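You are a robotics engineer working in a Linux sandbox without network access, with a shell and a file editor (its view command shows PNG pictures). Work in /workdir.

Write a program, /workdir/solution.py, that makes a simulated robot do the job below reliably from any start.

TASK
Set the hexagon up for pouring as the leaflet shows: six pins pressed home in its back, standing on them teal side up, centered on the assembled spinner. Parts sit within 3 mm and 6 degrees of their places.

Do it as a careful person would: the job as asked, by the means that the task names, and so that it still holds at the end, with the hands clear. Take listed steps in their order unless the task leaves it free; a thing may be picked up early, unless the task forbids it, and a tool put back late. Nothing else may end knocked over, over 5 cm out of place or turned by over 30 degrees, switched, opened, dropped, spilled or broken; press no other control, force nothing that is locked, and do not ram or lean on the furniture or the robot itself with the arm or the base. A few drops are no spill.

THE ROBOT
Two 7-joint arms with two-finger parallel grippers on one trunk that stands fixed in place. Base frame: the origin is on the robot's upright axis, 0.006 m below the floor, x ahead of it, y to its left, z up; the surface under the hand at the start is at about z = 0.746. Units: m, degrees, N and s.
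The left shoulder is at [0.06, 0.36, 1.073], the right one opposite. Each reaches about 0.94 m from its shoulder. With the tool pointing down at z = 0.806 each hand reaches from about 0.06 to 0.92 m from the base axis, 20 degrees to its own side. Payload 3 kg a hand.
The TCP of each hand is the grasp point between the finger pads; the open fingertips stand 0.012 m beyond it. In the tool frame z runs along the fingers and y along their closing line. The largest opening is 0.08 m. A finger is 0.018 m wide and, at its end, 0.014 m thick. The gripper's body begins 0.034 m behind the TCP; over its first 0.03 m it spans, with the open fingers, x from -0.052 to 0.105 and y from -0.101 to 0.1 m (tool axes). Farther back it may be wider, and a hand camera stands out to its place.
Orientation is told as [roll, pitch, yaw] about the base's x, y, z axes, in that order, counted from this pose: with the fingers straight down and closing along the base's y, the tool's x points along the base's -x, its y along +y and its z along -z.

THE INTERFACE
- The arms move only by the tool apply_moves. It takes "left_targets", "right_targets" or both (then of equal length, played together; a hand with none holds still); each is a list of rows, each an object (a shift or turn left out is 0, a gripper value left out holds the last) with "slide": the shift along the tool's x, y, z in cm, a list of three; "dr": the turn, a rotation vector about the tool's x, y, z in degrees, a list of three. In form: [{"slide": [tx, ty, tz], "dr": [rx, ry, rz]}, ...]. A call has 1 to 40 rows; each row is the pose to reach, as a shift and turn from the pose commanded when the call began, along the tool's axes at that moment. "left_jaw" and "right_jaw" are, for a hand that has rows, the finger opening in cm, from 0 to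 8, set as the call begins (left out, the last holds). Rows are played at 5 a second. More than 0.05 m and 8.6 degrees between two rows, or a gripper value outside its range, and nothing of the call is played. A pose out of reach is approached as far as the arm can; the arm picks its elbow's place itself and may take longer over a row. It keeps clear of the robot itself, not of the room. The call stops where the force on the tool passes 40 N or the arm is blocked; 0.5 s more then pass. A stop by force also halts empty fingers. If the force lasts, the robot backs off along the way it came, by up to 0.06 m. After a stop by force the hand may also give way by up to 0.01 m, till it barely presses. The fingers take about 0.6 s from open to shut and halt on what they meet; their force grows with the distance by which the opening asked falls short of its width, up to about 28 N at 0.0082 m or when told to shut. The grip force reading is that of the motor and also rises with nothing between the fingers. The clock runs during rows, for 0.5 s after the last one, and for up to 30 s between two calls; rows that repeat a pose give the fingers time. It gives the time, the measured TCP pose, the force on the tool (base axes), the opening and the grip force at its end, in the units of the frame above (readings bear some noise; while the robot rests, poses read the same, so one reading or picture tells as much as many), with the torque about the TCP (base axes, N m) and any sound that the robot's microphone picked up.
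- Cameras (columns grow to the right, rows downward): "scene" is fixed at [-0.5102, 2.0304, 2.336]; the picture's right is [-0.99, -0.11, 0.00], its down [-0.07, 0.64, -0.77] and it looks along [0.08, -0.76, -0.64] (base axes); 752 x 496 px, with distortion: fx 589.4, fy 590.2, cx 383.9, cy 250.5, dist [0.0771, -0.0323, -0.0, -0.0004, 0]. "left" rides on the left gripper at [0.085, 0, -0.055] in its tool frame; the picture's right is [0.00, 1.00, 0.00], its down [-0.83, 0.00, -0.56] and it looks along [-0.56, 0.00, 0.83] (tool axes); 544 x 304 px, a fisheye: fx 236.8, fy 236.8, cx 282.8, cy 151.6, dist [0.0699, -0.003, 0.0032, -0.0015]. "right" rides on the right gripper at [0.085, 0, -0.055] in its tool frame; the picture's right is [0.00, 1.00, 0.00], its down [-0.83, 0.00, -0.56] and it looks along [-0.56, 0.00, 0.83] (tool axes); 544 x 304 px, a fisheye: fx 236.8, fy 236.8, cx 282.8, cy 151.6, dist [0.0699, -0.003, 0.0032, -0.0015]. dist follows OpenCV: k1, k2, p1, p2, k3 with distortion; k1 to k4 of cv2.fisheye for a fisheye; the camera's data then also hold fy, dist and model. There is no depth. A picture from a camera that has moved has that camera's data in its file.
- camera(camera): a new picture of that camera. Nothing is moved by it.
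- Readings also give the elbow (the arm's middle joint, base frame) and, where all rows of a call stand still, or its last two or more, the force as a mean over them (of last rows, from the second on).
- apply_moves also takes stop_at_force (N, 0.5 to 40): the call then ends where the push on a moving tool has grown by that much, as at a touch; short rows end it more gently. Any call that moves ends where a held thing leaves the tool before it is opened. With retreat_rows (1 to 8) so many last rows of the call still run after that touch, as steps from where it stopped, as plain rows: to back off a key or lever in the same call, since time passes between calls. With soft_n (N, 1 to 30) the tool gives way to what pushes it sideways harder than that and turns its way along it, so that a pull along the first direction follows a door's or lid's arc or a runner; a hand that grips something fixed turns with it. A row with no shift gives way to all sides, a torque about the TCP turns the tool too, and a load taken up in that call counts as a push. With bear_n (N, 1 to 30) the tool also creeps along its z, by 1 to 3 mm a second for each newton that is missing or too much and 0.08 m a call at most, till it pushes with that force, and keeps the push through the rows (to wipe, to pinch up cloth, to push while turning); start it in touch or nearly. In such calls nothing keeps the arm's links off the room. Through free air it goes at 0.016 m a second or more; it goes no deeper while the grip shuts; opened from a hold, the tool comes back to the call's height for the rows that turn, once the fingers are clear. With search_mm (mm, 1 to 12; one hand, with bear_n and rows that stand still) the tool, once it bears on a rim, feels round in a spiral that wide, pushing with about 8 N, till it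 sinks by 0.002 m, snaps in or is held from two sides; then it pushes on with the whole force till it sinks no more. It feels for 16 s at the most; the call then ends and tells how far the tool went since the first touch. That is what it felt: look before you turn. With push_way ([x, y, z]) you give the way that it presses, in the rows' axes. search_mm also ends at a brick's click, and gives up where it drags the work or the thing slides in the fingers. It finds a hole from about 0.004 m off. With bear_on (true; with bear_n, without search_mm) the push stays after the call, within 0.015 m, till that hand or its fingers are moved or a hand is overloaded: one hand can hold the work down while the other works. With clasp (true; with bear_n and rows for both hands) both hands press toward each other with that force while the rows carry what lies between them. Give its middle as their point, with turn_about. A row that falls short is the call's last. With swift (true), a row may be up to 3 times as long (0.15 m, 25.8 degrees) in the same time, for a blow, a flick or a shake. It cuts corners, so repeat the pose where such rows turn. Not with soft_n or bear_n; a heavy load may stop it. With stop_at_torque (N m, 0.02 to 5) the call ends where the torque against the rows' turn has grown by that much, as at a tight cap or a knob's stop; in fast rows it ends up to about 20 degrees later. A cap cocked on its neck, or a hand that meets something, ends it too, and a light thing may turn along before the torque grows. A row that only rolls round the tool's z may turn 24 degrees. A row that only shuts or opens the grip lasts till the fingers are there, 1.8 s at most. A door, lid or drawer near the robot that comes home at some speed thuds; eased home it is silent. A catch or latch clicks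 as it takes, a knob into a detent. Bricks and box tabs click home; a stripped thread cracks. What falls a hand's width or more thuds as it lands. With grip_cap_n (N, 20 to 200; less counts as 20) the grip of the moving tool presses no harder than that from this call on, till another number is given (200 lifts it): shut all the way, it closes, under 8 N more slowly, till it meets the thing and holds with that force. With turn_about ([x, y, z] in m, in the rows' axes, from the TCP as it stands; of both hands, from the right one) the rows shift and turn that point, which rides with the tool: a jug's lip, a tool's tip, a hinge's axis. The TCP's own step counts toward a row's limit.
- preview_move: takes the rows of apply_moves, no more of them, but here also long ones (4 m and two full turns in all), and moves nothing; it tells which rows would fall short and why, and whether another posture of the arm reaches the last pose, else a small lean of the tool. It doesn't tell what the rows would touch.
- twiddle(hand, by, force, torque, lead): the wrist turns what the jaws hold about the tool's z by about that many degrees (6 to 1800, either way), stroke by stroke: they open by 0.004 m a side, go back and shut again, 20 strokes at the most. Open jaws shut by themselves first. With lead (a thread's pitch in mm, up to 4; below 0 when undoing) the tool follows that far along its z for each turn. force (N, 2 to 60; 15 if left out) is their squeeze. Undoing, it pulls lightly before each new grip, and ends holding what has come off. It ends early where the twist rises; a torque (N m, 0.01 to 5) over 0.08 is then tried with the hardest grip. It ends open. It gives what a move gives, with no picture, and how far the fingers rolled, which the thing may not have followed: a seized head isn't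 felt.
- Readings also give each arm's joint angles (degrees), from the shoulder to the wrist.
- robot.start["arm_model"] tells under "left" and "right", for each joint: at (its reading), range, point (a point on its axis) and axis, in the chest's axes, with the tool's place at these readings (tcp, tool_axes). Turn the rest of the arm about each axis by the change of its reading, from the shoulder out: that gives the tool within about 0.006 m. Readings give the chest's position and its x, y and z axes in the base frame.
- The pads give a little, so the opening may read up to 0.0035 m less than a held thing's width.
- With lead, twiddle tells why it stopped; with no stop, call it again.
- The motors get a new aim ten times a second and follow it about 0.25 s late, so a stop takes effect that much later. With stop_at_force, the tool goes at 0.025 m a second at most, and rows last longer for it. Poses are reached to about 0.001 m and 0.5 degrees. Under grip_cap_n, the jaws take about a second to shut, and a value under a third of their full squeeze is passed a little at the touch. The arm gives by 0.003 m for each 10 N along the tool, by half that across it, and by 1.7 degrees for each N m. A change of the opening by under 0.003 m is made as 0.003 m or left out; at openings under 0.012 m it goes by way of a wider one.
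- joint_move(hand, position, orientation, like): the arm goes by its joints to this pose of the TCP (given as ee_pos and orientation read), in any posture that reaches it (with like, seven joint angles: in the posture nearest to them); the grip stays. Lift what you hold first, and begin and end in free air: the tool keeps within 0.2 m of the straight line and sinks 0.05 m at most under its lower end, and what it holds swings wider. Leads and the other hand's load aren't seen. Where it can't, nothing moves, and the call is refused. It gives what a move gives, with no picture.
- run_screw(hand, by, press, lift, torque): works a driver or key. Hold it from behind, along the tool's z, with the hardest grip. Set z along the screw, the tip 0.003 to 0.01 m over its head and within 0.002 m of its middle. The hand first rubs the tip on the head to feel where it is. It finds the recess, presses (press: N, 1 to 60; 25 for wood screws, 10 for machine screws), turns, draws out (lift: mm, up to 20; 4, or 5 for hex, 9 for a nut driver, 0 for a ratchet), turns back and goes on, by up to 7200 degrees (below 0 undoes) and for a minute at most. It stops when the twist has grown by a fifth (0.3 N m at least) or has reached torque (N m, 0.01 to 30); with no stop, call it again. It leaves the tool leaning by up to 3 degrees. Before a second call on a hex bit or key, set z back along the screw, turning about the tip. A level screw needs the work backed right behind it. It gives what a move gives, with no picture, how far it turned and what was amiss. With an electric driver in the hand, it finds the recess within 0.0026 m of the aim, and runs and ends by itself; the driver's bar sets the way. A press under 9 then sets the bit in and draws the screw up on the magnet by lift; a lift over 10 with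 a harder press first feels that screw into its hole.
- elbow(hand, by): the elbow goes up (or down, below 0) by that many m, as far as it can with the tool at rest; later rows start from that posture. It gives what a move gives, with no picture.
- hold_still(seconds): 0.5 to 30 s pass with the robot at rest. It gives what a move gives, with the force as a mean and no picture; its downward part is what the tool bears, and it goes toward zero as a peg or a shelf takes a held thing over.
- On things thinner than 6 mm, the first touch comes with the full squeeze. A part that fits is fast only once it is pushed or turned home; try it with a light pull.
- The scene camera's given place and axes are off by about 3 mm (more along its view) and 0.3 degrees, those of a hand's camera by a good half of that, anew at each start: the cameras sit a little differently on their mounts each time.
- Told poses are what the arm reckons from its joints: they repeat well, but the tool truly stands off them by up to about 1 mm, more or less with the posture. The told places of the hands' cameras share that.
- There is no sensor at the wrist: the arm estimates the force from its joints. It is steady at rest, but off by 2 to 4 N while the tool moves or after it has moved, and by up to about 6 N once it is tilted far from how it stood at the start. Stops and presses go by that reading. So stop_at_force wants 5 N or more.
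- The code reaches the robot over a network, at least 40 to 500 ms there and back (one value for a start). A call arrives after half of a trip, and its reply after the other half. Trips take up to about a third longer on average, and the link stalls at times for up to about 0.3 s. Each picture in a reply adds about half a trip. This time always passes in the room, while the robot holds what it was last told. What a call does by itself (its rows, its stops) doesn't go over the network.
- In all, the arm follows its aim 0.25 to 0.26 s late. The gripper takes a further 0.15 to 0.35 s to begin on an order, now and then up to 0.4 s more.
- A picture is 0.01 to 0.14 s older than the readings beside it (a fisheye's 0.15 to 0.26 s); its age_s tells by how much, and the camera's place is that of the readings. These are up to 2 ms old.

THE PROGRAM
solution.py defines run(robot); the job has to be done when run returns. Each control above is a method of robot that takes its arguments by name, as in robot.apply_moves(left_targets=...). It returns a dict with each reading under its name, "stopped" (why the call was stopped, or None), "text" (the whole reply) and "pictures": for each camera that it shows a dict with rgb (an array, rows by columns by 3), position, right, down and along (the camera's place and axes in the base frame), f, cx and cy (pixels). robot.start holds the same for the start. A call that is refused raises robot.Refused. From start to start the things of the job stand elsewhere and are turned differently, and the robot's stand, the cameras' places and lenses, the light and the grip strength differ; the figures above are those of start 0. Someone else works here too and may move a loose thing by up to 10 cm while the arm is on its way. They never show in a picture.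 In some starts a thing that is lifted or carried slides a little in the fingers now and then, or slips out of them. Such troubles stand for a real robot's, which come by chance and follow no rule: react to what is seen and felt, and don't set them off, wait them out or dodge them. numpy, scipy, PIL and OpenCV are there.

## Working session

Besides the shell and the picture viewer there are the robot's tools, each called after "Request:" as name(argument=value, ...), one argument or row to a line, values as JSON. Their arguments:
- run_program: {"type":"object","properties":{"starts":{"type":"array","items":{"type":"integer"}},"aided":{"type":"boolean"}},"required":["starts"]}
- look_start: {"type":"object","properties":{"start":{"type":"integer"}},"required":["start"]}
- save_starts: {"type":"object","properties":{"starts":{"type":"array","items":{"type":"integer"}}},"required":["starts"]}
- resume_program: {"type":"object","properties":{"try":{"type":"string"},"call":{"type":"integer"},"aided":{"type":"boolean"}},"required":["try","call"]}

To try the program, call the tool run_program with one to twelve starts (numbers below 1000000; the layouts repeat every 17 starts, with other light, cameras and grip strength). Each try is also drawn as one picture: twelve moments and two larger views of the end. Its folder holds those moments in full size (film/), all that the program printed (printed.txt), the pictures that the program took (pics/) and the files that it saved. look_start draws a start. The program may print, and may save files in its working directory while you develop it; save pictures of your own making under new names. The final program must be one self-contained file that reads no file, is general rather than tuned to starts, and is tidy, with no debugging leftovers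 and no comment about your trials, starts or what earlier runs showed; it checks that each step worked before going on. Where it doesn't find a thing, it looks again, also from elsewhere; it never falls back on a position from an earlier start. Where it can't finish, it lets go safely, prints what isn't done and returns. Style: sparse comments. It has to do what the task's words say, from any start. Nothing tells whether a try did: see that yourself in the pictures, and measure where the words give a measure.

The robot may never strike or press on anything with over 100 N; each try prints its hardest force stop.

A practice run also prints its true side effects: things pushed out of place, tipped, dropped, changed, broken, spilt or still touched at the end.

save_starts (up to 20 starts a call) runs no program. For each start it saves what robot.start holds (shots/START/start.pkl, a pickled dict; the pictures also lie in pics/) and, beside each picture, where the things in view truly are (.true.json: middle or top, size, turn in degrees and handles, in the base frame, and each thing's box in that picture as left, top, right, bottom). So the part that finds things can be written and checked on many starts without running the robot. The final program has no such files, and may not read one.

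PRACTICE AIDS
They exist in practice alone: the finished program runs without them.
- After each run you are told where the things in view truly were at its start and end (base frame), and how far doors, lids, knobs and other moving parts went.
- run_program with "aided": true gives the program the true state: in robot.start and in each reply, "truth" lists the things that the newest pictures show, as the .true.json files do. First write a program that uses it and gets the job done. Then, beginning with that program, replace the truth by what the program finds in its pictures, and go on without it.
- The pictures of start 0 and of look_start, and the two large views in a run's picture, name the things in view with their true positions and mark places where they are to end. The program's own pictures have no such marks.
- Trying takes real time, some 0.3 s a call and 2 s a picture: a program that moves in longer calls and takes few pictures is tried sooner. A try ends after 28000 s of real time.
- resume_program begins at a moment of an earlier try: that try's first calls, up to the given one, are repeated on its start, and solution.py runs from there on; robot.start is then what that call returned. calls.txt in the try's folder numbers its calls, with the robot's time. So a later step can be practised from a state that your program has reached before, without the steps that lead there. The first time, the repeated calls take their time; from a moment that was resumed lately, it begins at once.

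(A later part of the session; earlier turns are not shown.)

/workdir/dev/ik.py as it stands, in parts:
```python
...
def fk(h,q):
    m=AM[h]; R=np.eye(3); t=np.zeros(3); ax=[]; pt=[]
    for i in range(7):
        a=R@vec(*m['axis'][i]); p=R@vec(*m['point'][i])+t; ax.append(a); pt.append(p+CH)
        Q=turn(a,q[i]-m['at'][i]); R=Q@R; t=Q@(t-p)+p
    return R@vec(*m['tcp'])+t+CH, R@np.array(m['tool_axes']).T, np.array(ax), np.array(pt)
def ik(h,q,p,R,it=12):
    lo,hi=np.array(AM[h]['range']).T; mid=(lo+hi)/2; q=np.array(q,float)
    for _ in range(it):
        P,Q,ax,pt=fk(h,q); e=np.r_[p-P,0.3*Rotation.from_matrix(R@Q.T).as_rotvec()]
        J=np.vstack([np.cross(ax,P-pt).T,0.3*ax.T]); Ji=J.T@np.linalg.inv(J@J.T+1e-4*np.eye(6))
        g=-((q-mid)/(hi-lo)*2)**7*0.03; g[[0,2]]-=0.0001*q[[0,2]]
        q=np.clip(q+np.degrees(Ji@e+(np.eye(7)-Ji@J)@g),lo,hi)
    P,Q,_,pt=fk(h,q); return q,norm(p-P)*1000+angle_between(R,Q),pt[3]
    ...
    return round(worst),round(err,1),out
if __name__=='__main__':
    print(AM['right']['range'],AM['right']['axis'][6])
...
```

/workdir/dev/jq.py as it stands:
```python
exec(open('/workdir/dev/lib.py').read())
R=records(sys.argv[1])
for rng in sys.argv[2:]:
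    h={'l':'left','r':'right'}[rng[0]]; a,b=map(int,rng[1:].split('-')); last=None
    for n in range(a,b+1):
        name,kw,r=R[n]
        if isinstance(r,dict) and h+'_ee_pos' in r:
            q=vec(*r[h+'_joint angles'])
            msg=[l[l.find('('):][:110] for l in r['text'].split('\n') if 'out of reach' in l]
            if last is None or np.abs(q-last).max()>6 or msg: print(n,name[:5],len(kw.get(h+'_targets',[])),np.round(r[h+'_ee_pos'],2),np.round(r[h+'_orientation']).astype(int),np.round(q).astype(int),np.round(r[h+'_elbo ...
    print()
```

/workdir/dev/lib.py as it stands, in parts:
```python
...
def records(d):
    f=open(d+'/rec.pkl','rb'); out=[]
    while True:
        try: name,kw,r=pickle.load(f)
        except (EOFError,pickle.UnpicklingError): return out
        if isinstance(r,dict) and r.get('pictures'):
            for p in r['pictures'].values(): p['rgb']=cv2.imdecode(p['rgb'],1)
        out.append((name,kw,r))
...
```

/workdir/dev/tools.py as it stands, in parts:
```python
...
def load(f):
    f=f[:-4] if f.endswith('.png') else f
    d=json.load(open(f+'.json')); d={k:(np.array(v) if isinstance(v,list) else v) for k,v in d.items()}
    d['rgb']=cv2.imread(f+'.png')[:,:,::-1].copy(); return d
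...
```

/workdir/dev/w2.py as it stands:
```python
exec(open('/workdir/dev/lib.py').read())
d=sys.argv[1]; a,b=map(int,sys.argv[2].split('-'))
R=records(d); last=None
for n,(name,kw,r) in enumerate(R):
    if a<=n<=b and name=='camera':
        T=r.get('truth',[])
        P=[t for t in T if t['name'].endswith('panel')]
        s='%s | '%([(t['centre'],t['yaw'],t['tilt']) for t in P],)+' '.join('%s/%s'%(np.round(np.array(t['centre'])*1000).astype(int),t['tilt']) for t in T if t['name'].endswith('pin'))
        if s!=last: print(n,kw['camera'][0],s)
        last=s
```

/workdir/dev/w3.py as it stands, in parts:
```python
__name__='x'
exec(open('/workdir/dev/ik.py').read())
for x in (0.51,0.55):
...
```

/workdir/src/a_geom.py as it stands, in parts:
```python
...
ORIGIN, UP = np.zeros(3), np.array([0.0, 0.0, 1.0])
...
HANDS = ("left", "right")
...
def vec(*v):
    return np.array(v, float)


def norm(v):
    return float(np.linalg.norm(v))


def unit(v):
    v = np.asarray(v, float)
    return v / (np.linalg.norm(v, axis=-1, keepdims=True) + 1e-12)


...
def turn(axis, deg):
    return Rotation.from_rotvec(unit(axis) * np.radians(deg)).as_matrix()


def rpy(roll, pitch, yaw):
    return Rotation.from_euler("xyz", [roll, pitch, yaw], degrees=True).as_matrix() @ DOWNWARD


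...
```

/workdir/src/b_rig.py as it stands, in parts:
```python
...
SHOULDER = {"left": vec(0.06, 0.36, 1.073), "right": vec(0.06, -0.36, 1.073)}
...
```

```bash
cd /workdir && cat runs/026_start37/log.txt | cut -c1-220 | head -230
```

```text
[26 52s] CHECKPOINT survey
[30 67s] refind hexagon [ 0.3  0.4 -0.4] 0.0 0.98
[32 69s] last look hexagon [0.7 0.1 0.2] 0.96
[36 75s] gripped right 0.0186
[45 94s] refind hexagon [-1.   0.7 -0.5] 0.0 0.99
[50 104s] examined left [0.434  0.1235 0.758 ] (array([0.431 , 0.1267, 0.7557]), array([0.5614, 0.8276, 0.    ]), 0.01)
[54 113s] gripped left 0.0003
[61 126s] handover [0.4 0.3 1. ] [-0.  0.  1.] 0.25
[65 133s] gripped right 0.0119
[72 153s] hover [-0.3 -0.4 -0.1] [-0.04  0.02  1.  ] 0.01 hex [-0.3  0.2  0.6] 1.0
[75 157s]    stopped: stopped in row 4 (right hand): the force on the tool changed by as much as was asked; the commanded pose now lies on the row's line, as far along as t
[75 157s] short 2.6 [ 0.4 -0.4  1.4]
[82 165s]    push 9.0 -1.3 [-3.8 -4.8 14.4] 1
[90 182s] examined left [ 0.4691 -0.0282  0.758 ] (array([ 0.4657, -0.0298,  0.7559]), array([-0.7418,  0.6707,  0.    ]), 0.02)
[95 190s] gripped left 0.0003
[102 205s] handover [0.2 0.2 1.5] [0.   0.03 1.  ] 0.26
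[106 213s] gripped right 0.0119
[113 231s] hover [-0.6  0.2 -0.4] [-0.02  0.    1.  ] 0.01 hex [ 1.6  0.9 -0.2] 0.99
[116 235s]    text: right hand out of reach, approached as far as the arm can: row 3 (row 3: joint 1, 2 at its end (1 is at the shoulder); short by 0.004 m and 0.0 degrees)
[116 235s] short 4.2 [ 1.4 -1.8  1.3]
[122 242s]    push 7.5 -0.8 [-0.9 -0.7 12.8] 1
[132 262s] examined left [ 0.4595 -0.1395  0.758 ] None
[136 266s] examined left [ 0.4004 -0.077   0.758 ] (array([ 0.3984, -0.0759,  0.7559]), array([0.9258, 0.3779, 0.    ]), 0.04)
[141 278s] gripped left 0.0122
[151 294s] examined left [0.4172 0.096  0.756 ] (array([0.4178, 0.0934, 0.7557]), array([0.8132, 0.5819, 0.    ]), 0.01)
[155 304s] gripped left 0.0
[162 318s] handover [ 0.6 -0.1  0.5] [-0.    0.01  1.  ] 0.25
[166 325s] gripped right 0.0119
[173 343s] hover [-0.2 -0.1 -0.5] [0.04 0.03 1.  ] 0.04 hex [ 0.4 -2.9 -0.2] 0.96
[176 347s] short 2.4 [-2.7 -4.2  7.4]
[180 352s]    push 4.5 -0.6 [-3.4 -3.5 11.9] 1
[188 368s] examined left [ 0.3469 -0.1447  0.758 ] None
[192 372s] examined left [ 0.4088 -0.214   0.758 ] (array([ 0.4018, -0.2267,  0.7482]), array([-0.2025,  0.9793,  0.    ]), 0.02)
[197 383s] gripped left 0.0177
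[207 401s] examined left [0.4172 0.096  0.756 ] (array([0.4165, 0.1077, 0.7557]), array([ 0.209 , -0.9779,  0.    ]), 0.01)
[212 410s] gripped left 0.0125
[222 428s] examined left [0.4172 0.096  0.756 ] (array([0.4166, 0.0941, 0.7557]), array([0.7659, 0.6429, 0.    ]), 0.01)
[226 438s] gripped left 0.0003
[233 453s] handover [ 0.8 -0.9  0.4] [0.01 0.02 1.  ] 0.26
[237 462s] gripped right 0.0119
[244 480s] hover [-1.7  0.1 -0.1] [ 0.01 -0.02  1.  ] 0.02 hex [-0.1  0.7 -0. ] 0.9
[247 484s] short 2.0 [-2.6 -3.   5. ]
[252 489s]    push 6.0 -1.3 [-3.  -4.7 12.9] 1
[261 508s] examined left [ 0.4034 -0.1252  0.7559] (array([ 0.4034, -0.1247,  0.7559]), array([ 0.0998, -0.995 ,  0.    ]), 0.02)
[266 519s] gripped left 0.0229
[276 542s] examined left [0.4172 0.096  0.756 ] (array([0.42  , 0.0969, 0.7557]), array([-0.9063,  0.4227,  0.    ]), 0.02)
[281 550s] gripped left 0.0006
[289 565s] handover [-0.1 -0.1  1. ] [0.   0.01 1.  ] 0.26
[293 571s] gripped right 0.0119
[300 589s] hover [-0.5 -0.3 -0.6] [-0.04 -0.    1.  ] 0.02 hex [2.3 0.8 0.2] 0.94
[303 593s] short 1.6 [-0.7 -1.8  6.4]
[308 598s]    push 6.0 -1.5 [-0.9 -1.4  4.5] 1
[313 605s] last look hexagon [ 1.  -0.5 -0.1] 0.93
[317 611s] gripped right 0.0119
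[319 616s]    stopped: stopped in row 5 (right hand): the force on the tool changed by as much as was asked; the commanded pose now lies on the row's line, as far along as t
[326 627s] refind hexagon [-1.2 -0.2 -0.4] 0.0 0.96
[326 627s]   hole [ 0.5 -0.   6.5] 1.4 0.02
[326 627s]   hole [0.2 0.1 6.6] 0.3 0.02
[326 627s]   hole [ 0.3 -0.4  6.8] 1.1 0.03
[326 627s]   hole [ 0.1 -0.1  7.1] 1.0 0.01
[326 627s]   hole [0.  0.1 8.4] 1.4 0.01
[330 632s] examined right [ 0.4358 -0.1022  0.7685] (array([ 0.4356, -0.1032,  0.7685]), array([-0., -0., -1.]), 0.01)
[334 640s] gripped right 0.0113
[337 646s] hover [3.1 0.5 3.7] [ 0.02 -0.05  1.  ] 0.06 hex [-0.4  0.2  0.7] 0.97
[339 649s] hover [-0.5  0.5  2. ] [-0.02 -0.    1.  ] 0.01 hex [-0.7  0.3  0.3] 0.98
[342 653s]    stopped: stopped in row 3 (right hand): the force on the tool changed by as much as was asked; the commanded pose now lies on the row's line, as far along as t
[342 653s] short 8.4 [ 1.1 -2.   0.4]
[347 661s] refind hexagon [ 0.5 -0.5 -0.4] 0.0 0.96
[347 661s]   hole [ 0.1 -0.   7.2] 0.8 0.02
[347 661s]   hole [-0.1 -0.1  7.3] 0.3 0.02
[347 661s]   hole [ 0.2 -0.5  6.8] 1.4 0.03
[347 661s]   hole [0.4 0.  7.8] 0.3 0.01
[347 661s]   hole [0.1 0.5 9. ] 1.1 0.02
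[349 665s] hover [-1.   0.   2.8] [-0.  0.  1.] 0.04 hex [-0.5  0.6  0.5] 0.99
[351 667s] hover [-1.2  0.2  0.4] [ 0.01 -0.01  1.  ] 0.03 hex [-0.3  0.9  0.6] 0.98
[354 672s]    stopped: stopped in row 4 (right hand): the force on the tool changed by as much as was asked; the commanded pose now lies on the row's line, as far along as t
[354 672s] short 3.7 [-1.  -1.5  3.3]
[362 680s]    push 10.5 2.5 [ 1.8 -1.7 21.5] 0
[369 692s] refind hexagon [ 0.1 -0.9 -0.7] 0.0 0.95
[369 692s]   hole [ 0.4 -0.   6.7] 0.3 0.02
[369 692s]   hole [ 0.  -0.   7.2] 0.9 0.02
[369 692s]   hole [ 0.2 -0.5  7.1] 1.0 0.03
[369 692s]   hole [ 0.3 -0.   7.4] 0.9 0.01
[369 692s]   hole [0.2 0.3 8.5] 0.9 0.01
[369 692s]   hole [ 1.5 -1.4  9.7] 4.2 0.02
[372 698s]    stopped: stopped in row 5 (right hand): the force on the tool changed by as much as was asked; the commanded pose now lies on the row's line, as far along as t
[372 698s] touch 0 0.9 [ 0.4 -1.7  1.7]
[379 706s]    push 9.0 4.4 [-4.7 -2.3 23.8] 0
[379 706s] pressed 0 4.4 [-4.7 -2.3 23.8] False
[384 714s]    stopped: stopped in row 4 (right hand): the force on the tool changed by as much as was asked; the commanded pose now lies on the row's line, as far along as t
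[384 714s] touch 1 1.3 [-1.2 -1.1  2.7]
[391 722s]    push 9.0 4.6 [-7.  -4.7 28.6] 0
[391 722s] pressed 1 4.6 [-7.  -4.7 28.6] False
[396 728s]    stopped: stopped in row 4 (right hand): the force on the tool changed by as much as was asked; the commanded pose now lies on the row's line, as far along as t
[396 728s] touch 2 1.8 [-1.4 -2.3  1.8]
[403 736s]    push 9.0 4.5 [-7.5 -5.3 30.1] 0
[403 736s] pressed 2 4.5 [-7.5 -5.3 30.1] False
[408 743s]    stopped: stopped in row 4 (right hand): the force on the tool changed by as much as was asked; the commanded pose now lies on the row's line, as far along as t
[408 743s] touch 3 1.5 [-0.5 -0.8  2.7]
[415 750s]    push 9.0 4.3 [-6.7 -4.3 31.3] 0
[415 750s] pressed 3 4.3 [-6.7 -4.3 31.3] False
[420 757s]    stopped: stopped in row 4 (right hand): the force on the tool changed by as much as was asked; the commanded pose now lies on the row's line, as far along as t
[420 757s] touch 4 1.8 [-0.2 -1.7  1.7]
[427 764s]    push 9.0 4.4 [-6.3 -4.4 29.9] 0
[427 764s] pressed 4 4.4 [-6.3 -4.4 29.9] False
[432 773s]    stopped: stopped in row 4 (right hand): the force on the tool changed by as much as was asked; the commanded pose now lies on the row's line, as far along as t
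[432 773s] touch 5 5.5 [-1.1 -2.6  0.8]
[436 778s]    push 4.5 4.8 [-2.1 -2.7 16.5] 1
[436 778s] pressed 5 4.8 [-2.1 -2.7 16.5] True
[441 786s] refind hexagon [ 2.2 -3.7 -0.1] 0.0 0.68
[441 786s]   hole [7.2 0.2 8.1] 1.5 0.03
[441 786s]   hole [ 7.2 -0.5  8.4] 1.6 0.02
[441 786s]   hole [ 8.2 -0.6  7.8] 2.7 0.02
[441 786s]   hole [ 8.2 -0.1  6.9] 0.6 0.01
[441 786s]   hole [8.2 0.7 8.5] 0.9 0.02
[441 786s]   hole [7.2 0.8 8.9] 1.2 0.02
[452 807s] examined left [0.5396 0.0204 0.758 ] (array([0.5324, 0.0077, 0.7723]), array([-0., -0., -1.]), 0.01)
[457 819s] examined right [0.5324 0.0077 0.7723] (array([0.5325, 0.007 , 0.7723]), array([-0., -0., -1.]), 0.02)
[462 828s] gripped right 0.0113
[465 834s] hover [-0.5 -0.9  0.7] [-0.04  0.08  1.  ] 0.03 hex [-0.7  1.1 -0.2] 0.46
[469 841s] refind hexagon [-0.4  0.4 -0.3] 0.0 0.42
[469 841s] hunt hexagon 0.38 0.5 [0.4534 0.4563 0.7531] 0.0
[473 849s] refind hexagon [-1.7  2.6 -1.2] 1.9 0.38
[473 849s] hunt hexagon 0.45 0.45 [0.277  0.1173 0.753 ] 0.0
[480 861s] hunt hexagon 0.43 0.37 [0.4457 0.4677 0.795 ] 0.0
[487 878s] refind hexagon [-0.7 -0.2 -1.1] 2.4 0.39
[487 878s] hunt hexagon 0.58 0.5 [0.4234 0.435  0.7954] 0.0
[494 891s] hunt hexagon 0.42 0.4 [0.4523 0.4901 0.7951] 0.0
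[500 907s]    text: right hand out of reach, approached as far as the arm can: row 8 (row 8: the arm would meet the other arm; short by 0.004 m and 7.0 degrees)
[500 907s] TROUBLE the right hand was stopped: out of reach
[504 914s]    stopped: stopped in row 7 (right hand): the force on the tool changed by as much as was asked; the commanded pose now lies on the row's line, as far along as t
[509 924s] CHECKPOINT trouble7
[513 934s] refind hexagon [-0.1  2.4  0.1] 0.0 0.4
[513 934s] hunt hexagon 0.76 0.94 [0.613  0.0212 0.765 ] 0.0
[517 944s] refind hexagon [-0.2  1.  -0.7] 0.3 0.97
[517 944s]   hole [0.6 0.1 6.5] 1.0 0.02
[517 944s]   hole [0.6 0.4 6.3] 2.6 0.02
[517 944s]   hole [ 0.3 -0.   7.6] 1.7 0.02
[517 944s]   hole [ 0.3 -0.1  6.6] 1.7 0.04
[517 944s]   hole [0.3 0.1 7.5] 0.1 0.01
[517 944s]   hole [-0.1  0.3  7.6] 1.2 0.02
[521 951s] refind hexagon [-0.1 -0.1 -0.2] 0.3 0.96
[521 951s]   hole [0.4 0.  6.7] 1.1 0.02
[521 951s]   hole [0.6 0.3 6.3] 2.6 0.02
[521 951s]   hole [ 0.3 -0.   7.6] 0.5 0.02
[521 951s]   hole [ 0.3 -0.1  6.3] 2.2 0.03
[521 951s]   hole [0.3 0.3 7.7] 0.7 0.01
[521 951s]   hole [-0.2  0.4  8.1] 1.1 0.02
[521 951s] CHECKPOINT set_pins
[526 964s] refind foot [0.3 1.  0.5] 0.0 1.0
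[530 972s] refind disc [ 0.8  0.6 -0.3] 0.0 1.0
[530 972s] seated? disc -22.5 0.0 [-207.5   40.3   17.1]
[532 974s] last look disc [-0.2  0.4  0.6] 0.9
[536 981s] gripped left 0.0261
[538 983s] in hand [-0.1  0.6  1.2] 0.4 0.91 0.0261
[542 990s] in hand [0.1 0.3 0.1] 0.3 0.95 0.0261
[546 994s] in hand [-0.2  0.2 -0.5] 0.5 0.86 0.0261
[546 994s] entered? [0. 0. 0.] [0.  0.2 9.2] 0.5
[547 995s]    stopped: stopped in row 4 (left hand): the force on the tool changed by as much as was asked; the commanded pose now lies on the row's line, as far along as th
[554 1007s] refind disc [ 0.3 -0.6 -2. ] 1.0 1.0
[554 1007s] seated? disc -0.3 1.0 [ 0.1 -0.3 39.3]
[554 1007s] CHECKPOINT mount_disc
[558 1015s] refind disc [-0.5  0.3  0.1] 1.0 1.0
[562 1025s] refind platter [-0.1  0.3  0.3] 0.2 1.0
[562 1025s] seated? platter -32.2 0.2 [-91.3 279.2 -27.4]
[564 1029s] last look platter [ 0.8 -0.2  0.1] 1.0
[567 1035s] gripped left 0.0038
[569 1039s] in hand [ 1.2 -1.4  1.9] 1.6 0.99 0.0038
[572 1045s] in hand [ 0.5 -0.2 -0.4] 0.1 1.0 0.0038
[576 1049s] in hand [-0.1 -0.2  4.5] 2.3 1.0 0.0035
[576 1049s] entered? [0. 0. 0.] [ 0.4  0.1 14. ] 2.3
[581 1056s]    text: left hand out of reach, approached as far as the arm can: row 3 (row 3: joint 6, 7 at its end (1 is at the shoulder); short by 0.01 m and 5.0 degrees)
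[581 1056s] TROUBLE the left hand was stopped: out of reach
[583 1058s]    text: left hand out of reach, approached as far as the arm can: row 2 (row 2: joint 6, 7 at its end (1 is at the shoulder); short by 0.013 m and 0.0 degrees)
[586 1061s]    text: left hand out of reach, approached as far as the arm can: row 2 (row 2: joint 6, 7 at its end (1 is at the shoulder); short by 0.014 m and 0.0 degrees)
[588 1063s]    text: left hand out of reach, approached as far as the arm can: row 2 (row 2: joint 6, 7 at its end (1 is at the shoulder); short by 0.014 m and 0.0 degrees)
[588 1063s] CHECKPOINT trouble6
[589 1064s]    text: left hand out of reach, approached as far as the arm can: row 2 (row 2: joint 6, 7 at its end (1 is at the shoulder); short by 0.012 m and 6.0 degrees)
[589 1064s] TROUBLE the left hand was stopped: out of reach
[591 1066s]    text: left hand out of reach, approached as far as the arm can: row 2 (row 2: joint 6, 7 at its end (1 is at the shoulder); short by 0.014 m and 0.0 degrees)
[594 1069s]    text: left hand out of reach, approached as far as the arm can: row 2 (row 2: joint 6, 7 at its end (1 is at the shoulder); short by 0.008 m and 1.0 degrees)
[596 1071s]    text: left hand out of reach, approached as far as the arm can: row 2 (row 2: joint 6, 7 at its end (1 is at the shoulder); short by 0.014 m and 0.0 degrees)
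[596 1071s] CHECKPOINT trouble5
[597 1072s]    text: left hand out of reach, approached as far as the arm can: row 2 (row 2: joint 6, 7 at its end (1 is at the shoulder); short by 0.011 m and 6.0 degrees)
[597 1072s] TROUBLE the left hand was stopped: out of reach
[599 1074s]    text: left hand out of reach, approached as far as the arm can: row 2 (row 2: joint 6, 7 at its end (1 is at the shoulder); short by 0.014 m and 0.0 degrees)
[602 1077s]    text: left hand out of reach, approached as far as the arm can: row 2 (row 2: joint 6, 7 at its end (1 is at the shoulder); short by 0.009 m and 1.0 degrees)
[604 1079s]    text: left hand out of reach, approached as far as the arm can: row 2 (row 2: joint 6, 7 at its end (1 is at the shoulder); short by 0.014 m and 0.0 degrees)
[604 1079s] CHECKPOINT trouble4
[605 1080s]    text: left hand out of reach, approached as far as the arm can: row 2 (row 2: joint 6, 7 at its end (1 is at the shoulder); short by 0.01 m and 6.0 degrees)
[605 1080s] TROUBLE the left hand was stopped: out of reach
[607 1082s]    text: left hand out of reach, approached as far as the arm can: row 2 (row 2: joint 6, 7 at its end (1 is at the shoulder); short by 0.014 m and 0.0 degrees)
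[610 1085s]    text: left hand out of reach, approached as far as the arm can: row 2 (row 2: joint 6, 7 at its end (1 is at the shoulder); short by 0.014 m and 0.0 degrees)
[612 1087s]    text: left hand out of reach, approached as far as the arm can: row 2 (row 2: joint 6, 7 at its end (1 is at the shoulder); short by 0.015 m and 0.0 degrees)
[612 1087s] CHECKPOINT trouble3
[613 1088s]    text: left hand out of reach, approached as far as the arm can: row 2 (row 2: joint 6, 7 at its end (1 is at the shoulder); short by 0.01 m and 6.0 degrees)
[613 1088s] TROUBLE the left hand was stopped: out of reach
[615 1090s]    text: left hand out of reach, approached as far as the arm can: row 2 (row 2: joint 6, 7 at its end (1 is at the shoulder); short by 0.015 m and 0.0 degrees)
[618 1093s]    text: left hand out of reach, approached as far as the arm can: row 2 (row 2: joint 6, 7 at its end (1 is at the shoulder); short by 0.015 m and 0.0 degrees)
[620 1095s]    text: left hand out of reach, approached as far as the arm can: row 2 (row 2: joint 6, 7 at its end (1 is at the shoulder); short by 0.015 m and 0.0 degrees)
[620 1095s] CHECKPOINT trouble2
[621 1096s]    text: left hand out of reach, approached as far as the arm can: row 2 (row 2: joint 6, 7 at its end (1 is at the shoulder); short by 0.008 m and 6.0 degrees)
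[621 1096s] TROUBLE the left hand was stopped: out of reach
[623 1098s]    text: left hand out of reach, approached as far as the arm can: row 2 (row 2: joint 6, 7 at its end (1 is at the shoulder); short by 0.015 m and 0.0 degrees)
[626 1101s]    text: left hand out of reach, approached as far as the arm can: row 2 (row 2: joint 6, 7 at its end (1 is at the shoulder); short by 0.015 m and 0.0 degrees)
[628 1103s]    text: left hand out of reach, approached as far as the arm can: row 2 (row 2: joint 6, 7 at its end (1 is at the shoulder); short by 0.015 m and 0.0 degrees)
[628 1103s] CHECKPOINT trouble1
[629 1104s]    text: left hand out of reach, approached as far as the arm can: row 2 (row 2: joint 6, 7 at its end (1 is at the shoulder); short by 0.008 m and 6.0 degrees)
[629 1104s] TROUBLE the left hand was stopped: out of reach
[631 1106s]    text: left hand out of reach, approached as far as the arm can: row 2 (row 2: joint 6, 7 at its end (1 is at the shoulder); short by 0.015 m and 0.0 degrees)
[634 1109s]    text: left hand out of reach, approached as far as the arm can: row 2 (row 2: joint 6, 7 at its end (1 is at the shoulder); short by 0.015 m and 0.0 degrees)
[636 1111s]    text: left hand out of reach, approached as far as the arm can: row 2 (row 2: joint 6, 7 at its end (1 is at the shoulder); short by 0.007 m and 1.0 degrees)
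[636 1111s] CHECKPOINT trouble0
[638 1113s]    text: left hand out of reach, approached as far as the arm can: row 2 (row 2: joint 6, 7 at its end (1 is at the shoulder); short by 0.015 m and 0.0 degrees)
[641 1116s]    text: left hand out of reach, approached as far as the arm can: row 2 (row 2: joint 6, 7 at its end (1 is at the shoulder); short by 0.015 m and 0.0 degrees)
[643 1118s]    text: left hand out of reach, approached as far as the arm can: row 2 (row 2: joint 6, 7 at its end (1 is at the shoulder); short by 0.015 m and 0.0 degrees)
[643 1118s] END
```

View /workdir/start0/pics/000_scene.png

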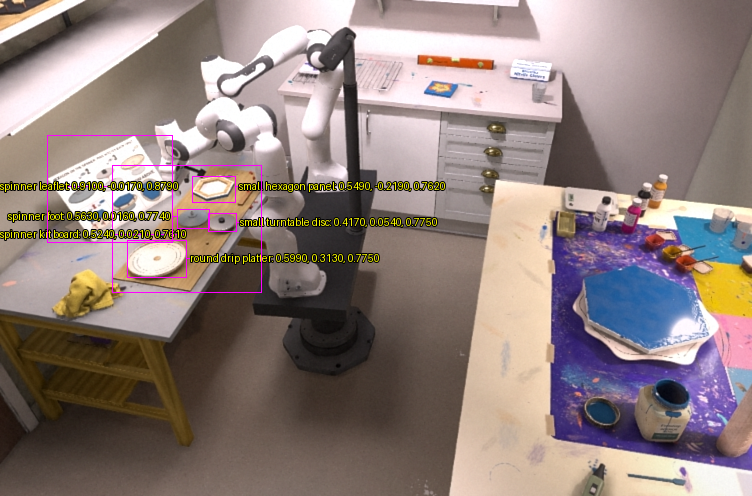

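```bash
cd /workdir && python3 dev/jq.py runs/026_start37 l521-582; python3 - <<'E'
exec(open('/workdir/dev/ik.py').read().split("if __name__")[0])
def span(hand,p,R):
    d = p - 0.207 * R[:, 2] - SHOULDER[hand]
    return norm(d - 0.088 * unit(d - R[:, 2] * (d @ R[:, 2])))
for q4 in (174,170,165,160,155,150,60,45,40,35,30,27,20):
    q=[0,10,0,q4,0,180-q4-10,0]
    P,Q,_,pt=fk('left',q); print(q4,np.round(P,3),np.round(Q[:,2],2),round(span('left',P,Q),3))
print(AM['left']['range'])
R=records('runs/026_start36')
print(R[157][2]['text']); print(R[218][2]['text'])
E
grep -n "push\|short\|survey" runs/026_start36/log.txt | cut -c1-150; python3 dev/w2.py runs/026_start36 140-230 | cut -c1-260
```

```text
522 apply 0 [0.4  0.56 1.05] [0 0 0] [-17 -26 -13 148  -7  58 -25] [-0.01  0.36  1.39]
523 apply 14 [0.6  0.22 0.89] [ 0 24 17] [  4  26   8 108   9  68  24] [0.27 0.34 1.32]
525 apply 17 [0.58 0.16 0.89] [  0  24 -53] [ 11  27  14 108 -18  69 -17] [0.27 0.3  1.32]
527 apply 17 [0.39 0.26 0.91] [ 0 24 12] [  3  -6  10 150  13  58  16] [0.11 0.34 1.4 ]
529 apply 17 [0.37 0.2  0.91] [  0  24 -57] [ 14  -6  19 150 -10  58 -19] [0.1  0.32 1.4 ]
531 apply 7 [0.34 0.25 0.82] [  0   0 -60] [ 14  -4   9 173   4  11 -40] [0.11 0.33 1.39]
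533 apply 4 [0.34 0.25 0.8 ] [  0   0 -60] [ 13   2   9 173  -3   6 -36] [0.15 0.33 1.39]
535 apply 6 [0.34 0.25 0.79] [  0   0 -60] [ 18   7   1 172 -12   1 -30] [0.17 0.32 1.38]
537 apply 10 [0.34 0.25 0.84] [  0   0 -60] [  0 -10  28 174  17  15 -48] [0.08 0.32 1.4 ]
539 apply 17 [0.54 0.21 0.84] [  0   0 -60] [ -6  18  22 136 -15  28 -32] [0.24 0.35 1.35]
551 apply 16 [0.56 0.21 0.94] [ 0 10 17] [ -1  11  16 124   3  54  30] [0.2  0.34 1.37]
553 apply 15 [0.56 0.19 0.94] [  0  10 -52] [  0  11  21 124 -11  55 -24] [0.2  0.33 1.37]
555 apply 17 [0.6  0.22 0.93] [ 0 24 17] [ -1  23  13 107   7  72  26] [0.26 0.35 1.33]
557 apply 17 [0.58 0.16 0.93] [  0  24 -53] [  7  24  20 106 -19  74 -17] [0.25 0.31 1.33]
559 apply 24 [0.49 0.53 0.9 ] [ 0 24 53] [-21  11  -5 129  13  63  19] [0.19 0.42 1.37]
561 apply 17 [0.5  0.47 0.9 ] [  0  24 -17] [-13  11   3 129 -13  63 -19] [0.2  0.39 1.37]
563 apply 16 [0.35 0.46 0.81] [  9   0 -75] [ -5   5 -32 169 -72  -6 -39] [0.15 0.41 1.38]
565 apply 4 [0.35 0.46 0.79] [  9   0 -75] [ -30   13   -5  156 -120   -5   10] [0.19 0.44 1.36]
566 apply 6 [0.35 0.46 0.78] [  9   0 -75] [ -39   17    5  154 -127   -2   18] [0.19 0.46 1.35]
568 apply 11 [0.35 0.46 0.84] [  9   0 -75] [  36   14  -68  154 -128  -19   25] [0.19 0.36 1.37]
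570 apply 22 [0.44 0.18 0.84] [  7   0 -75] [  66   32  -49  125 -143  -33   98] [0.2  0.19 1.31]
581 apply 19 [0.45 0.18 0.85] [  6  -1 -66] [  54   28  -35  121 -158  -33  119] [0.22 0.22 1.32] (row 3: joint 6, 7 at its end (1 is at the shoulder); short by 0.01 m and 5.0 degrees)

174 [0.34  0.36  0.774] [ 0. -0. -1.] 0.213
170 [0.367 0.36  0.779] [ 0. -0. -1.] 0.235
165 [0.4   0.36  0.788] [ 0. -0. -1.] 0.264
160 [0.432 0.36  0.799] [ 0. -0. -1.] 0.292
155 [0.463 0.36  0.813] [ 0. -0. -1.] 0.32
150 [0.493 0.36  0.83 ] [ 0. -0. -1.] 0.347
60 [0.617 0.36  1.372] [ 0.  0. -1.] 0.69
45 [0.551 0.36  1.451] [ 0.  0. -1.] 0.71
40 [0.525 0.36  1.473] [ 0.  0. -1.] 0.715
35 [0.497 0.36  1.493] [ 0.  0. -1.] 0.718
30 [0.468 0.36  1.51 ] [ 0.  0. -1.] 0.719
27 [0.449 0.36  1.519] [ 0.  0. -1.] 0.719
20 [0.405 0.36  1.537] [ 0.  0. -1.] 0.718
[[-164.0, 164.0], [-99.0, 99.0], [-164.0, 164.0], [6.0, 174.0], [-164.0, 164.0], [-33.0, 179.0], [-209.0, 119.0]]
time: 310.3
left_ee_pos: [0.4, 0.56, 1.0502]
left_orientation: [0.1, 0.2, 0.2]
left_wrist_force: [-1.2, 2.1, -1.0]
left_mean force: [0.17, 1.52, -1.82]
left_ft_torque: [-0.23, -0.09, -0.03]
left_opening: 0.0123
left_gripper_force: 0.0
left_joint angles: [-20.6, -25.8, -9.3, 147.9, -5.0, 57.9, -26.2]
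left_elbow: [-0.005, 0.35, 1.393]
right_ee_pos: [0.5558, -0.2958, 0.7839]
right_orientation: [0.0, 0.1, 52.2]
right_wrist_force: [-0.3, -0.2, 2.8]
right_mean force: [-1.09, -0.31, 5.68]
right_ft_torque: [-0.02, -0.16, -0.22]
right_opening: 0.0239
right_gripper_force: 0.0
right_joint angles: [50.9, 32.8, -38.1, 132.9, 45.6, 27.8, -76.7]
right_elbow: [0.242, -0.2171, 1.303]
right joints allow a turn about the tool's z of: [210.0, -210.0]
chest position: [-0.0, 0.0001, 1.0732]
chest axes: [[1.0, 0.0, 0.0], [0.0, 1.0, -0.0001], [0.0, 0.0001, 1.0]]
stops so far: 1, the hardest at 42 N
stopped in row 1 (right hand): the force on the tool passed its limit at 42 N (the readings are from after the stop); the commanded pose is now the measured one
time: 431.3
left_ee_pos: [0.4002, 0.5605, 1.0502]
left_orientation: [0.1, 0.2, 0.0]
left_wrist_force: [1.1, -1.0, -1.8]
left_ft_torque: [0.04, 0.23, -0.12]
left_opening: 0.0123
left_gripper_force: 0.1
left_joint angles: [-20.4, -25.7, -9.7, 147.8, -5.1, 57.9, -26.4]
left_elbow: [-0.0051, 0.3511, 1.3931]
right_ee_pos: [0.5007, -0.3578, 0.7856]
right_orientation: [0.0, 0.1, 44.9]
right_wrist_force: [0.9, -0.7, -0.1]
right_ft_torque: [0.29, 0.04, -0.11]
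right_opening: 0.0243
right_gripper_force: 0.1
right_joint angles: [34.0, 22.3, -27.3, 145.3, 34.4, 17.7, -69.6]
right_elbow: [0.2369, -0.286, 1.3379]
right joints allow a turn about the tool's z of: [210.0, -210.0]
chest position: [-0.0, 0.0, 1.0732]
chest axes: [[1.0, 0.0, 0.0], [0.0, 1.0, 0.0], [0.0, 0.0, 1.0]]
stops so far: 2, the hardest at 42 N
stopped in row 1 (right hand): the force on the tool passed its limit at 40 N (the readings are from after the stop); the commanded pose is now the measured one
1:[26 52s] CHECKPOINT survey
13:[79 167s] short 2.4 [ 0.3 -0.4  1.3]
14:[85 174s]    push 7.5 -0.2 [-6.6 -0.4 16.8] 1
20:[109 221s] short 3.8 [ 0.  -1.2  1.2]
21:[114 227s]    push 6.0 1.2 [-1.4 -0.7 15.4] 1
28:[148 300s] short 1.9 [ 0.5 -0.3  0.2]
29:[155 308s]    push 9.0 -2.6 [-5.3 -0.9 18.6] 1
40:[211 423s] short 1.7 [-0.3 -1.2  7.7]
41:[215 428s]    push 4.5 -1.1 [-2.3 -0.9 13.3] 1
54:[239 466s] short 2.7 [0.  0.2 1.3]
55:[242 470s]    push 3.0 0.7 [-2.6 -0.3 10.9] 1
60:[260 498s] short 2.8 [ 0.1 -2.   2. ]
61:[264 502s]    push 4.5 0.7 [-2.1  0.4 11.6] 1
117:[401 762s]    text: left hand out of reach, approached as far as the arm can: row 1 (row 1: the arm is stretched; short by 0.004 m and 1.0 degrees
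118:[404 764s]    text: left hand out of reach, approached as far as the arm can: row 1 (row 1: the arm is stretched; short by 0.004 m and 0.0 degrees
119:[406 767s]    text: left hand out of reach, approached as far as the arm can: row 2 (row 2: the arm is stretched; short by 0.014 m and 0.0 degrees
145 r [([0.584, -0.374, 0.765], -131.0, 0)] | [ 665 -390  778]/0 [ 638 -311  778]/4 [ 426 -228  772]/0 [ 416 -265  772]/0 [ 555 -296  806]/2 [ 418 -344  764]/92
161 l [([0.583, -0.373, 0.765], -131.0, 0)] | [ 665 -388  778]/0 [ 637 -310  778]/1 [ 426 -228  772]/0 [ 416 -265  772]/0 [ 556 -295  778]/1 [ 419 -344  764]/92
183 l [([0.583, -0.373, 0.765], -131.0, 0)] | [ 665 -388  778]/0 [ 637 -310  778]/1 [ 426 -228  772]/0 [ 416 -265  772]/0 [514  -3 764]/92
195 r [([0.583, -0.373, 0.765], -131.0, 0)] | [ 665 -388  778]/0 [ 637 -310  778]/1 [ 426 -228  772]/0 [ 416 -265  772]/0 [515  -3 854]/47
208 r [([0.583, -0.373, 0.765], -131.0, 0)] | [ 665 -388  778]/0 [ 637 -310  778]/1 [ 426 -228  772]/0 [ 416 -265  772]/0 [ 556 -295  778]/1 [ 503 -360  807]/2
224 r [([0.583, -0.373, 0.765], -131.0, 0)] | [ 664 -388  778]/0 [ 637 -310  778]/0 [ 426 -228  772]/0 [ 416 -265  772]/0 [ 555 -295  778]/0 [ 501 -358  777]/1
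228 r [([0.583, -0.373, 0.765], -131.0, 0)] | [ 664 -388  778]/0 [ 637 -310  778]/0 [ 426 -228  772]/0 [ 416 -265  772]/0 [ 501 -358  777]/1
230 r [([0.583, -0.373, 0.765], -131.0, 0)] | [ 664 -388  778]/0 [ 637 -310  778]/0 [ 426 -228  772]/0 [ 416 -265  772]/0 [ 555 -295  778]/0 [ 501 -358  777]/1
```

```bash
cd /workdir && cat > dev/w6.py <<'E'
exec(open('/workdir/dev/lib.py').read())
def arm_shape(hand,p,R):
    d = p - 0.207 * R[:, 2] - SHOULDER[hand]
    d = d - 0.088 * unit(d - R[:, 2] * (d @ R[:, 2]))
    span=norm(d); side=np.cross(UP,d)
    fore=turn(side,np.degrees(np.arccos(np.clip((span**2+0.0475)/(0.786*span),-1,1)))-12.1)@unit(d)
    return span, np.degrees(np.arctan2(np.cross(fore,R[:,2])@unit(side),fore@R[:,2]))
rows=[]
for d in sorted(glob.glob('runs/0[12]*')):
    if not os.path.exists(d+'/rec.pkl'): continue
    f=open(d+'/rec.pkl','rb'); n=-1
    while True:
        try: name,kw,r=pickle.load(f); n+=1
        except Exception: break
        if isinstance(r,dict) and 'left_joint angles' in r:
            for h in HANDS:
                if h+'_targets' in kw:
                    q=r[h+'_joint angles']; s,b=arm_shape(h,vec(*r[h+'_ee_pos']),rpy(*r[h+'_orientation']))
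                    rows.append((d,n,h,s,b,q))
print(len(rows))
B=np.array([r[4] for r in rows]); Q=np.array([r[5] for r in rows])
for lo,hi in ((-40,-5),(-5,0),(0,4),(4,8),(8,12),(12,18),(18,30),(30,60),(60,200)):
    m=(B>=lo)&(B<hi)
    if m.any(): print(lo,hi,m.sum(),'|q5| pct',np.percentile(np.abs(Q[m,4]),[50,90,99,100]).round(),'q6',np.percentile(Q[m,5],[0,50,100]).round(),'|q3|',np.percentile(np.abs(Q[m,2]),[50,90,100]).round())
last=None
for r in rows:
    if r[4]<25 and abs(r[5][4])>70 and (last is None or last[0]!=r[0] or r[1]-last[1]>12): print(r[0],r[1],r[2],round(r[3],2),round(r[4]),r[5]); last=r
E
python3 dev/w6.py
```

```text
3107
-40 -5 36 |q5| pct [ 99. 141. 143. 144.] q6 [ 9. 68. 89.] |q3| [ 5. 69. 77.]
-5 0 4 |q5| pct [137. 139. 140. 140.] q6 [ 6.  9. 66.] |q3| [24. 26. 26.]
0 4 8 |q5| pct [104. 113. 130. 132.] q6 [-15.  27.  28.] |q3| [  3. 120. 123.]
4 8 53 |q5| pct [104. 105. 129. 131.] q6 [-11.  28.  45.] |q3| [ 56. 113. 125.]
8 12 53 |q5| pct [ 95. 106. 113. 120.] q6 [-7. 27. 89.] |q3| [ 63. 139. 141.]
12 18 43 |q5| pct [82. 98. 99. 99.] q6 [-6. 26. 54.] |q3| [ 62. 127. 135.]
18 30 213 |q5| pct [ 77.  98. 106. 128.] q6 [-19.  32.  72.] |q3| [ 59. 134. 141.]
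30 60 1268 |q5| pct [ 42.  76. 158. 159.] q6 [-33.  35.  77.] |q3| [ 39. 134. 150.]
60 200 1367 |q5| pct [24. 61. 90. 99.] q6 [ 36.  61. 115.] |q3| [ 29. 124. 158.]
runs/012_start26 21 right 0.34 8 [63.4, 3.4, -38.9, 142.2, 96.7, 44.5, -143.6]
runs/013_start26 52 left 0.42 25 [-102.3, -18.6, 136.9, 127.8, 88.1, 45.5, -122.4]
runs/013_start26 92 left 0.42 24 [-99.8, -19.3, 134.1, 127.9, 88.8, 46.3, -122.5]
runs/013_start33 50 left 0.42 24 [-104.5, -17.8, 139.3, 128.0, 87.5, 44.3, -122.0]
runs/013_start33 90 left 0.42 24 [-102.6, -18.6, 137.1, 127.8, 88.2, 45.7, -122.6]
runs/017_start0 59 right 0.31 18 [23.7, 4.6, 1.9, 149.1, 87.8, 40.4, -142.5]
runs/017_start0 107 left 0.42 8 [-99.5, -31.0, 139.6, 126.7, 106.0, 48.2, -132.8]
runs/017_start0 155 left 0.42 9 [-100.8, -30.3, 141.1, 126.5, 104.9, 46.9, -132.2]
runs/017_start0 203 left 0.42 9 [-96.7, -32.0, 136.8, 126.9, 106.1, 49.3, -131.4]
runs/017_start0 279 left 0.42 9 [-99.4, -31.0, 139.4, 126.7, 105.9, 48.4, -132.8]
runs/019_start0 94 left 0.28 1 [-24.9, 17.3, 21.4, 142.2, -132.1, 5.0, 35.8]
runs/019_start24 93 left 0.27 -3 [-34.1, 18.4, 26.5, 142.9, -140.0, 5.7, 38.8]
runs/020_start0 81 right 0.31 18 [-9.9, 6.7, 38.2, 147.8, 86.1, 35.0, -140.1]
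runs/020_start0 134 left 0.42 10 [-96.4, -31.8, 134.9, 128.2, 105.8, 50.6, -132.4]
runs/020_start18 220 left 0.48 22 [-113.6, -39.1, 140.0, 117.0, 98.4, 56.4, -131.8]
runs/020_start18 274 left 0.48 21 [-114.9, -38.7, 141.2, 117.1, 98.9, 56.7, -132.8]
runs/020_start18 320 right 0.42 24 [88.0, 43.1, -66.0, 129.2, 103.2, 71.5, -132.6]
runs/020_start18 461 left 0.32 25 [-83.3, 40.5, 64.1, 146.3, -86.8, 33.7, -21.1]
runs/023_start18 16 right 0.32 5 [130.5, 59.1, -71.7, 142.6, 100.6, 10.7, -170.4]
runs/023_start18 29 right 0.3 9 [137.0, 55.7, -75.5, 147.2, 91.8, 9.4, -162.7]
runs/024_start18 15 right 0.32 5 [-19.5, 5.9, 56.3, 144.7, -104.1, 29.4, -19.3]
runs/024_start18 28 left 0.4 -56 [2.7, 23.8, 7.2, 133.8, 97.6, 84.0, 67.0]
runs/024_start18 41 left 0.39 -55 [2.8, 23.3, 7.2, 134.2, 97.4, 83.9, 65.2]
runs/024_start18 54 left 0.38 -43 [3.6, 20.6, 7.5, 136.4, 100.3, 79.4, 67.2]
runs/024_start18 67 left 0.4 -77 [1.8, 25.8, 7.4, 132.2, 95.1, 87.7, 66.7]
runs/024_start18 80 left 0.37 -39 [4.0, 19.0, 7.9, 137.7, 102.2, 76.7, 67.2]
runs/025_start18 20 right 0.42 10 [23.0, 9.1, 15.6, 125.9, -96.5, 32.3, 30.1]
runs/025_start18 34 left 0.42 -50 [4.9, 25.5, 4.6, 129.6, 97.7, 84.0, -65.8]
runs/025_start18 48 left 0.37 -15 [2.4, 24.5, 0.0, 138.3, 99.6, 71.7, -72.4]
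runs/026_start35 173 right 0.42 24 [23.7, 20.0, 3.7, 128.9, 81.2, 38.4, -133.1]
runs/026_start35 325 right 0.42 24 [23.3, 20.0, 4.1, 129.0, 81.4, 38.3, -133.6]
runs/026_start35 439 right 0.42 10 [86.1, 13.7, -51.2, 125.6, -89.6, 21.1, 30.9]
runs/026_start35 457 left 0.42 -50 [-0.4, 26.0, 10.0, 129.3, 96.1, 82.0, -65.7]
runs/026_start36 62 right 0.38 20 [25.1, 13.3, 6.9, 135.9, 84.8, 35.5, -133.2]
runs/026_start36 131 right 0.38 20 [48.2, 13.9, -16.8, 135.8, 88.2, 40.4, -133.9]
runs/026_start36 194 right 0.38 19 [31.6, 13.2, 0.2, 136.1, 86.7, 36.8, -134.3]
runs/026_start36 355 right 0.43 14 [67.0, 7.8, -30.5, 125.5, -88.6, 26.6, 25.2]
runs/026_start36 374 left 0.49 -4 [10.9, 28.2, -3.0, 114.8, 99.6, 66.1, -52.2]
runs/026_start37 57 right 0.34 18 [41.0, 1.3, 0.4, 143.1, 86.5, 32.3, -124.7]
runs/026_start37 105 right 0.41 5 [148.1, -77.4, -113.3, 126.9, -99.9, 19.1, 8.2]
runs/026_start37 158 right 0.34 18 [46.7, 1.4, -5.1, 142.9, 86.5, 32.2, -124.3]
runs/026_start37 236 right 0.41 4 [147.7, -78.2, -113.0, 127.0, -100.7, 19.7, 8.4]
runs/026_start37 284 right 0.34 18 [47.4, 1.1, -5.6, 143.2, 87.1, 32.2, -124.9]
runs/026_start37 563 left 0.19 17 [-5.1, 4.8, -31.5, 169.3, -72.1, -6.1, -38.8]
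runs/027_start0 5 right 0.34 22 [47.1, -1.3, -6.4, 143.4, 82.5, 32.6, -120.6]
runs/027_start0 21 right 0.34 21 [42.3, -1.3, -1.6, 143.5, 83.3, 33.0, -121.4]
runs/027_start0 38 right 0.34 22 [52.0, -1.4, -11.2, 143.8, 82.2, 32.5, -120.4]
```

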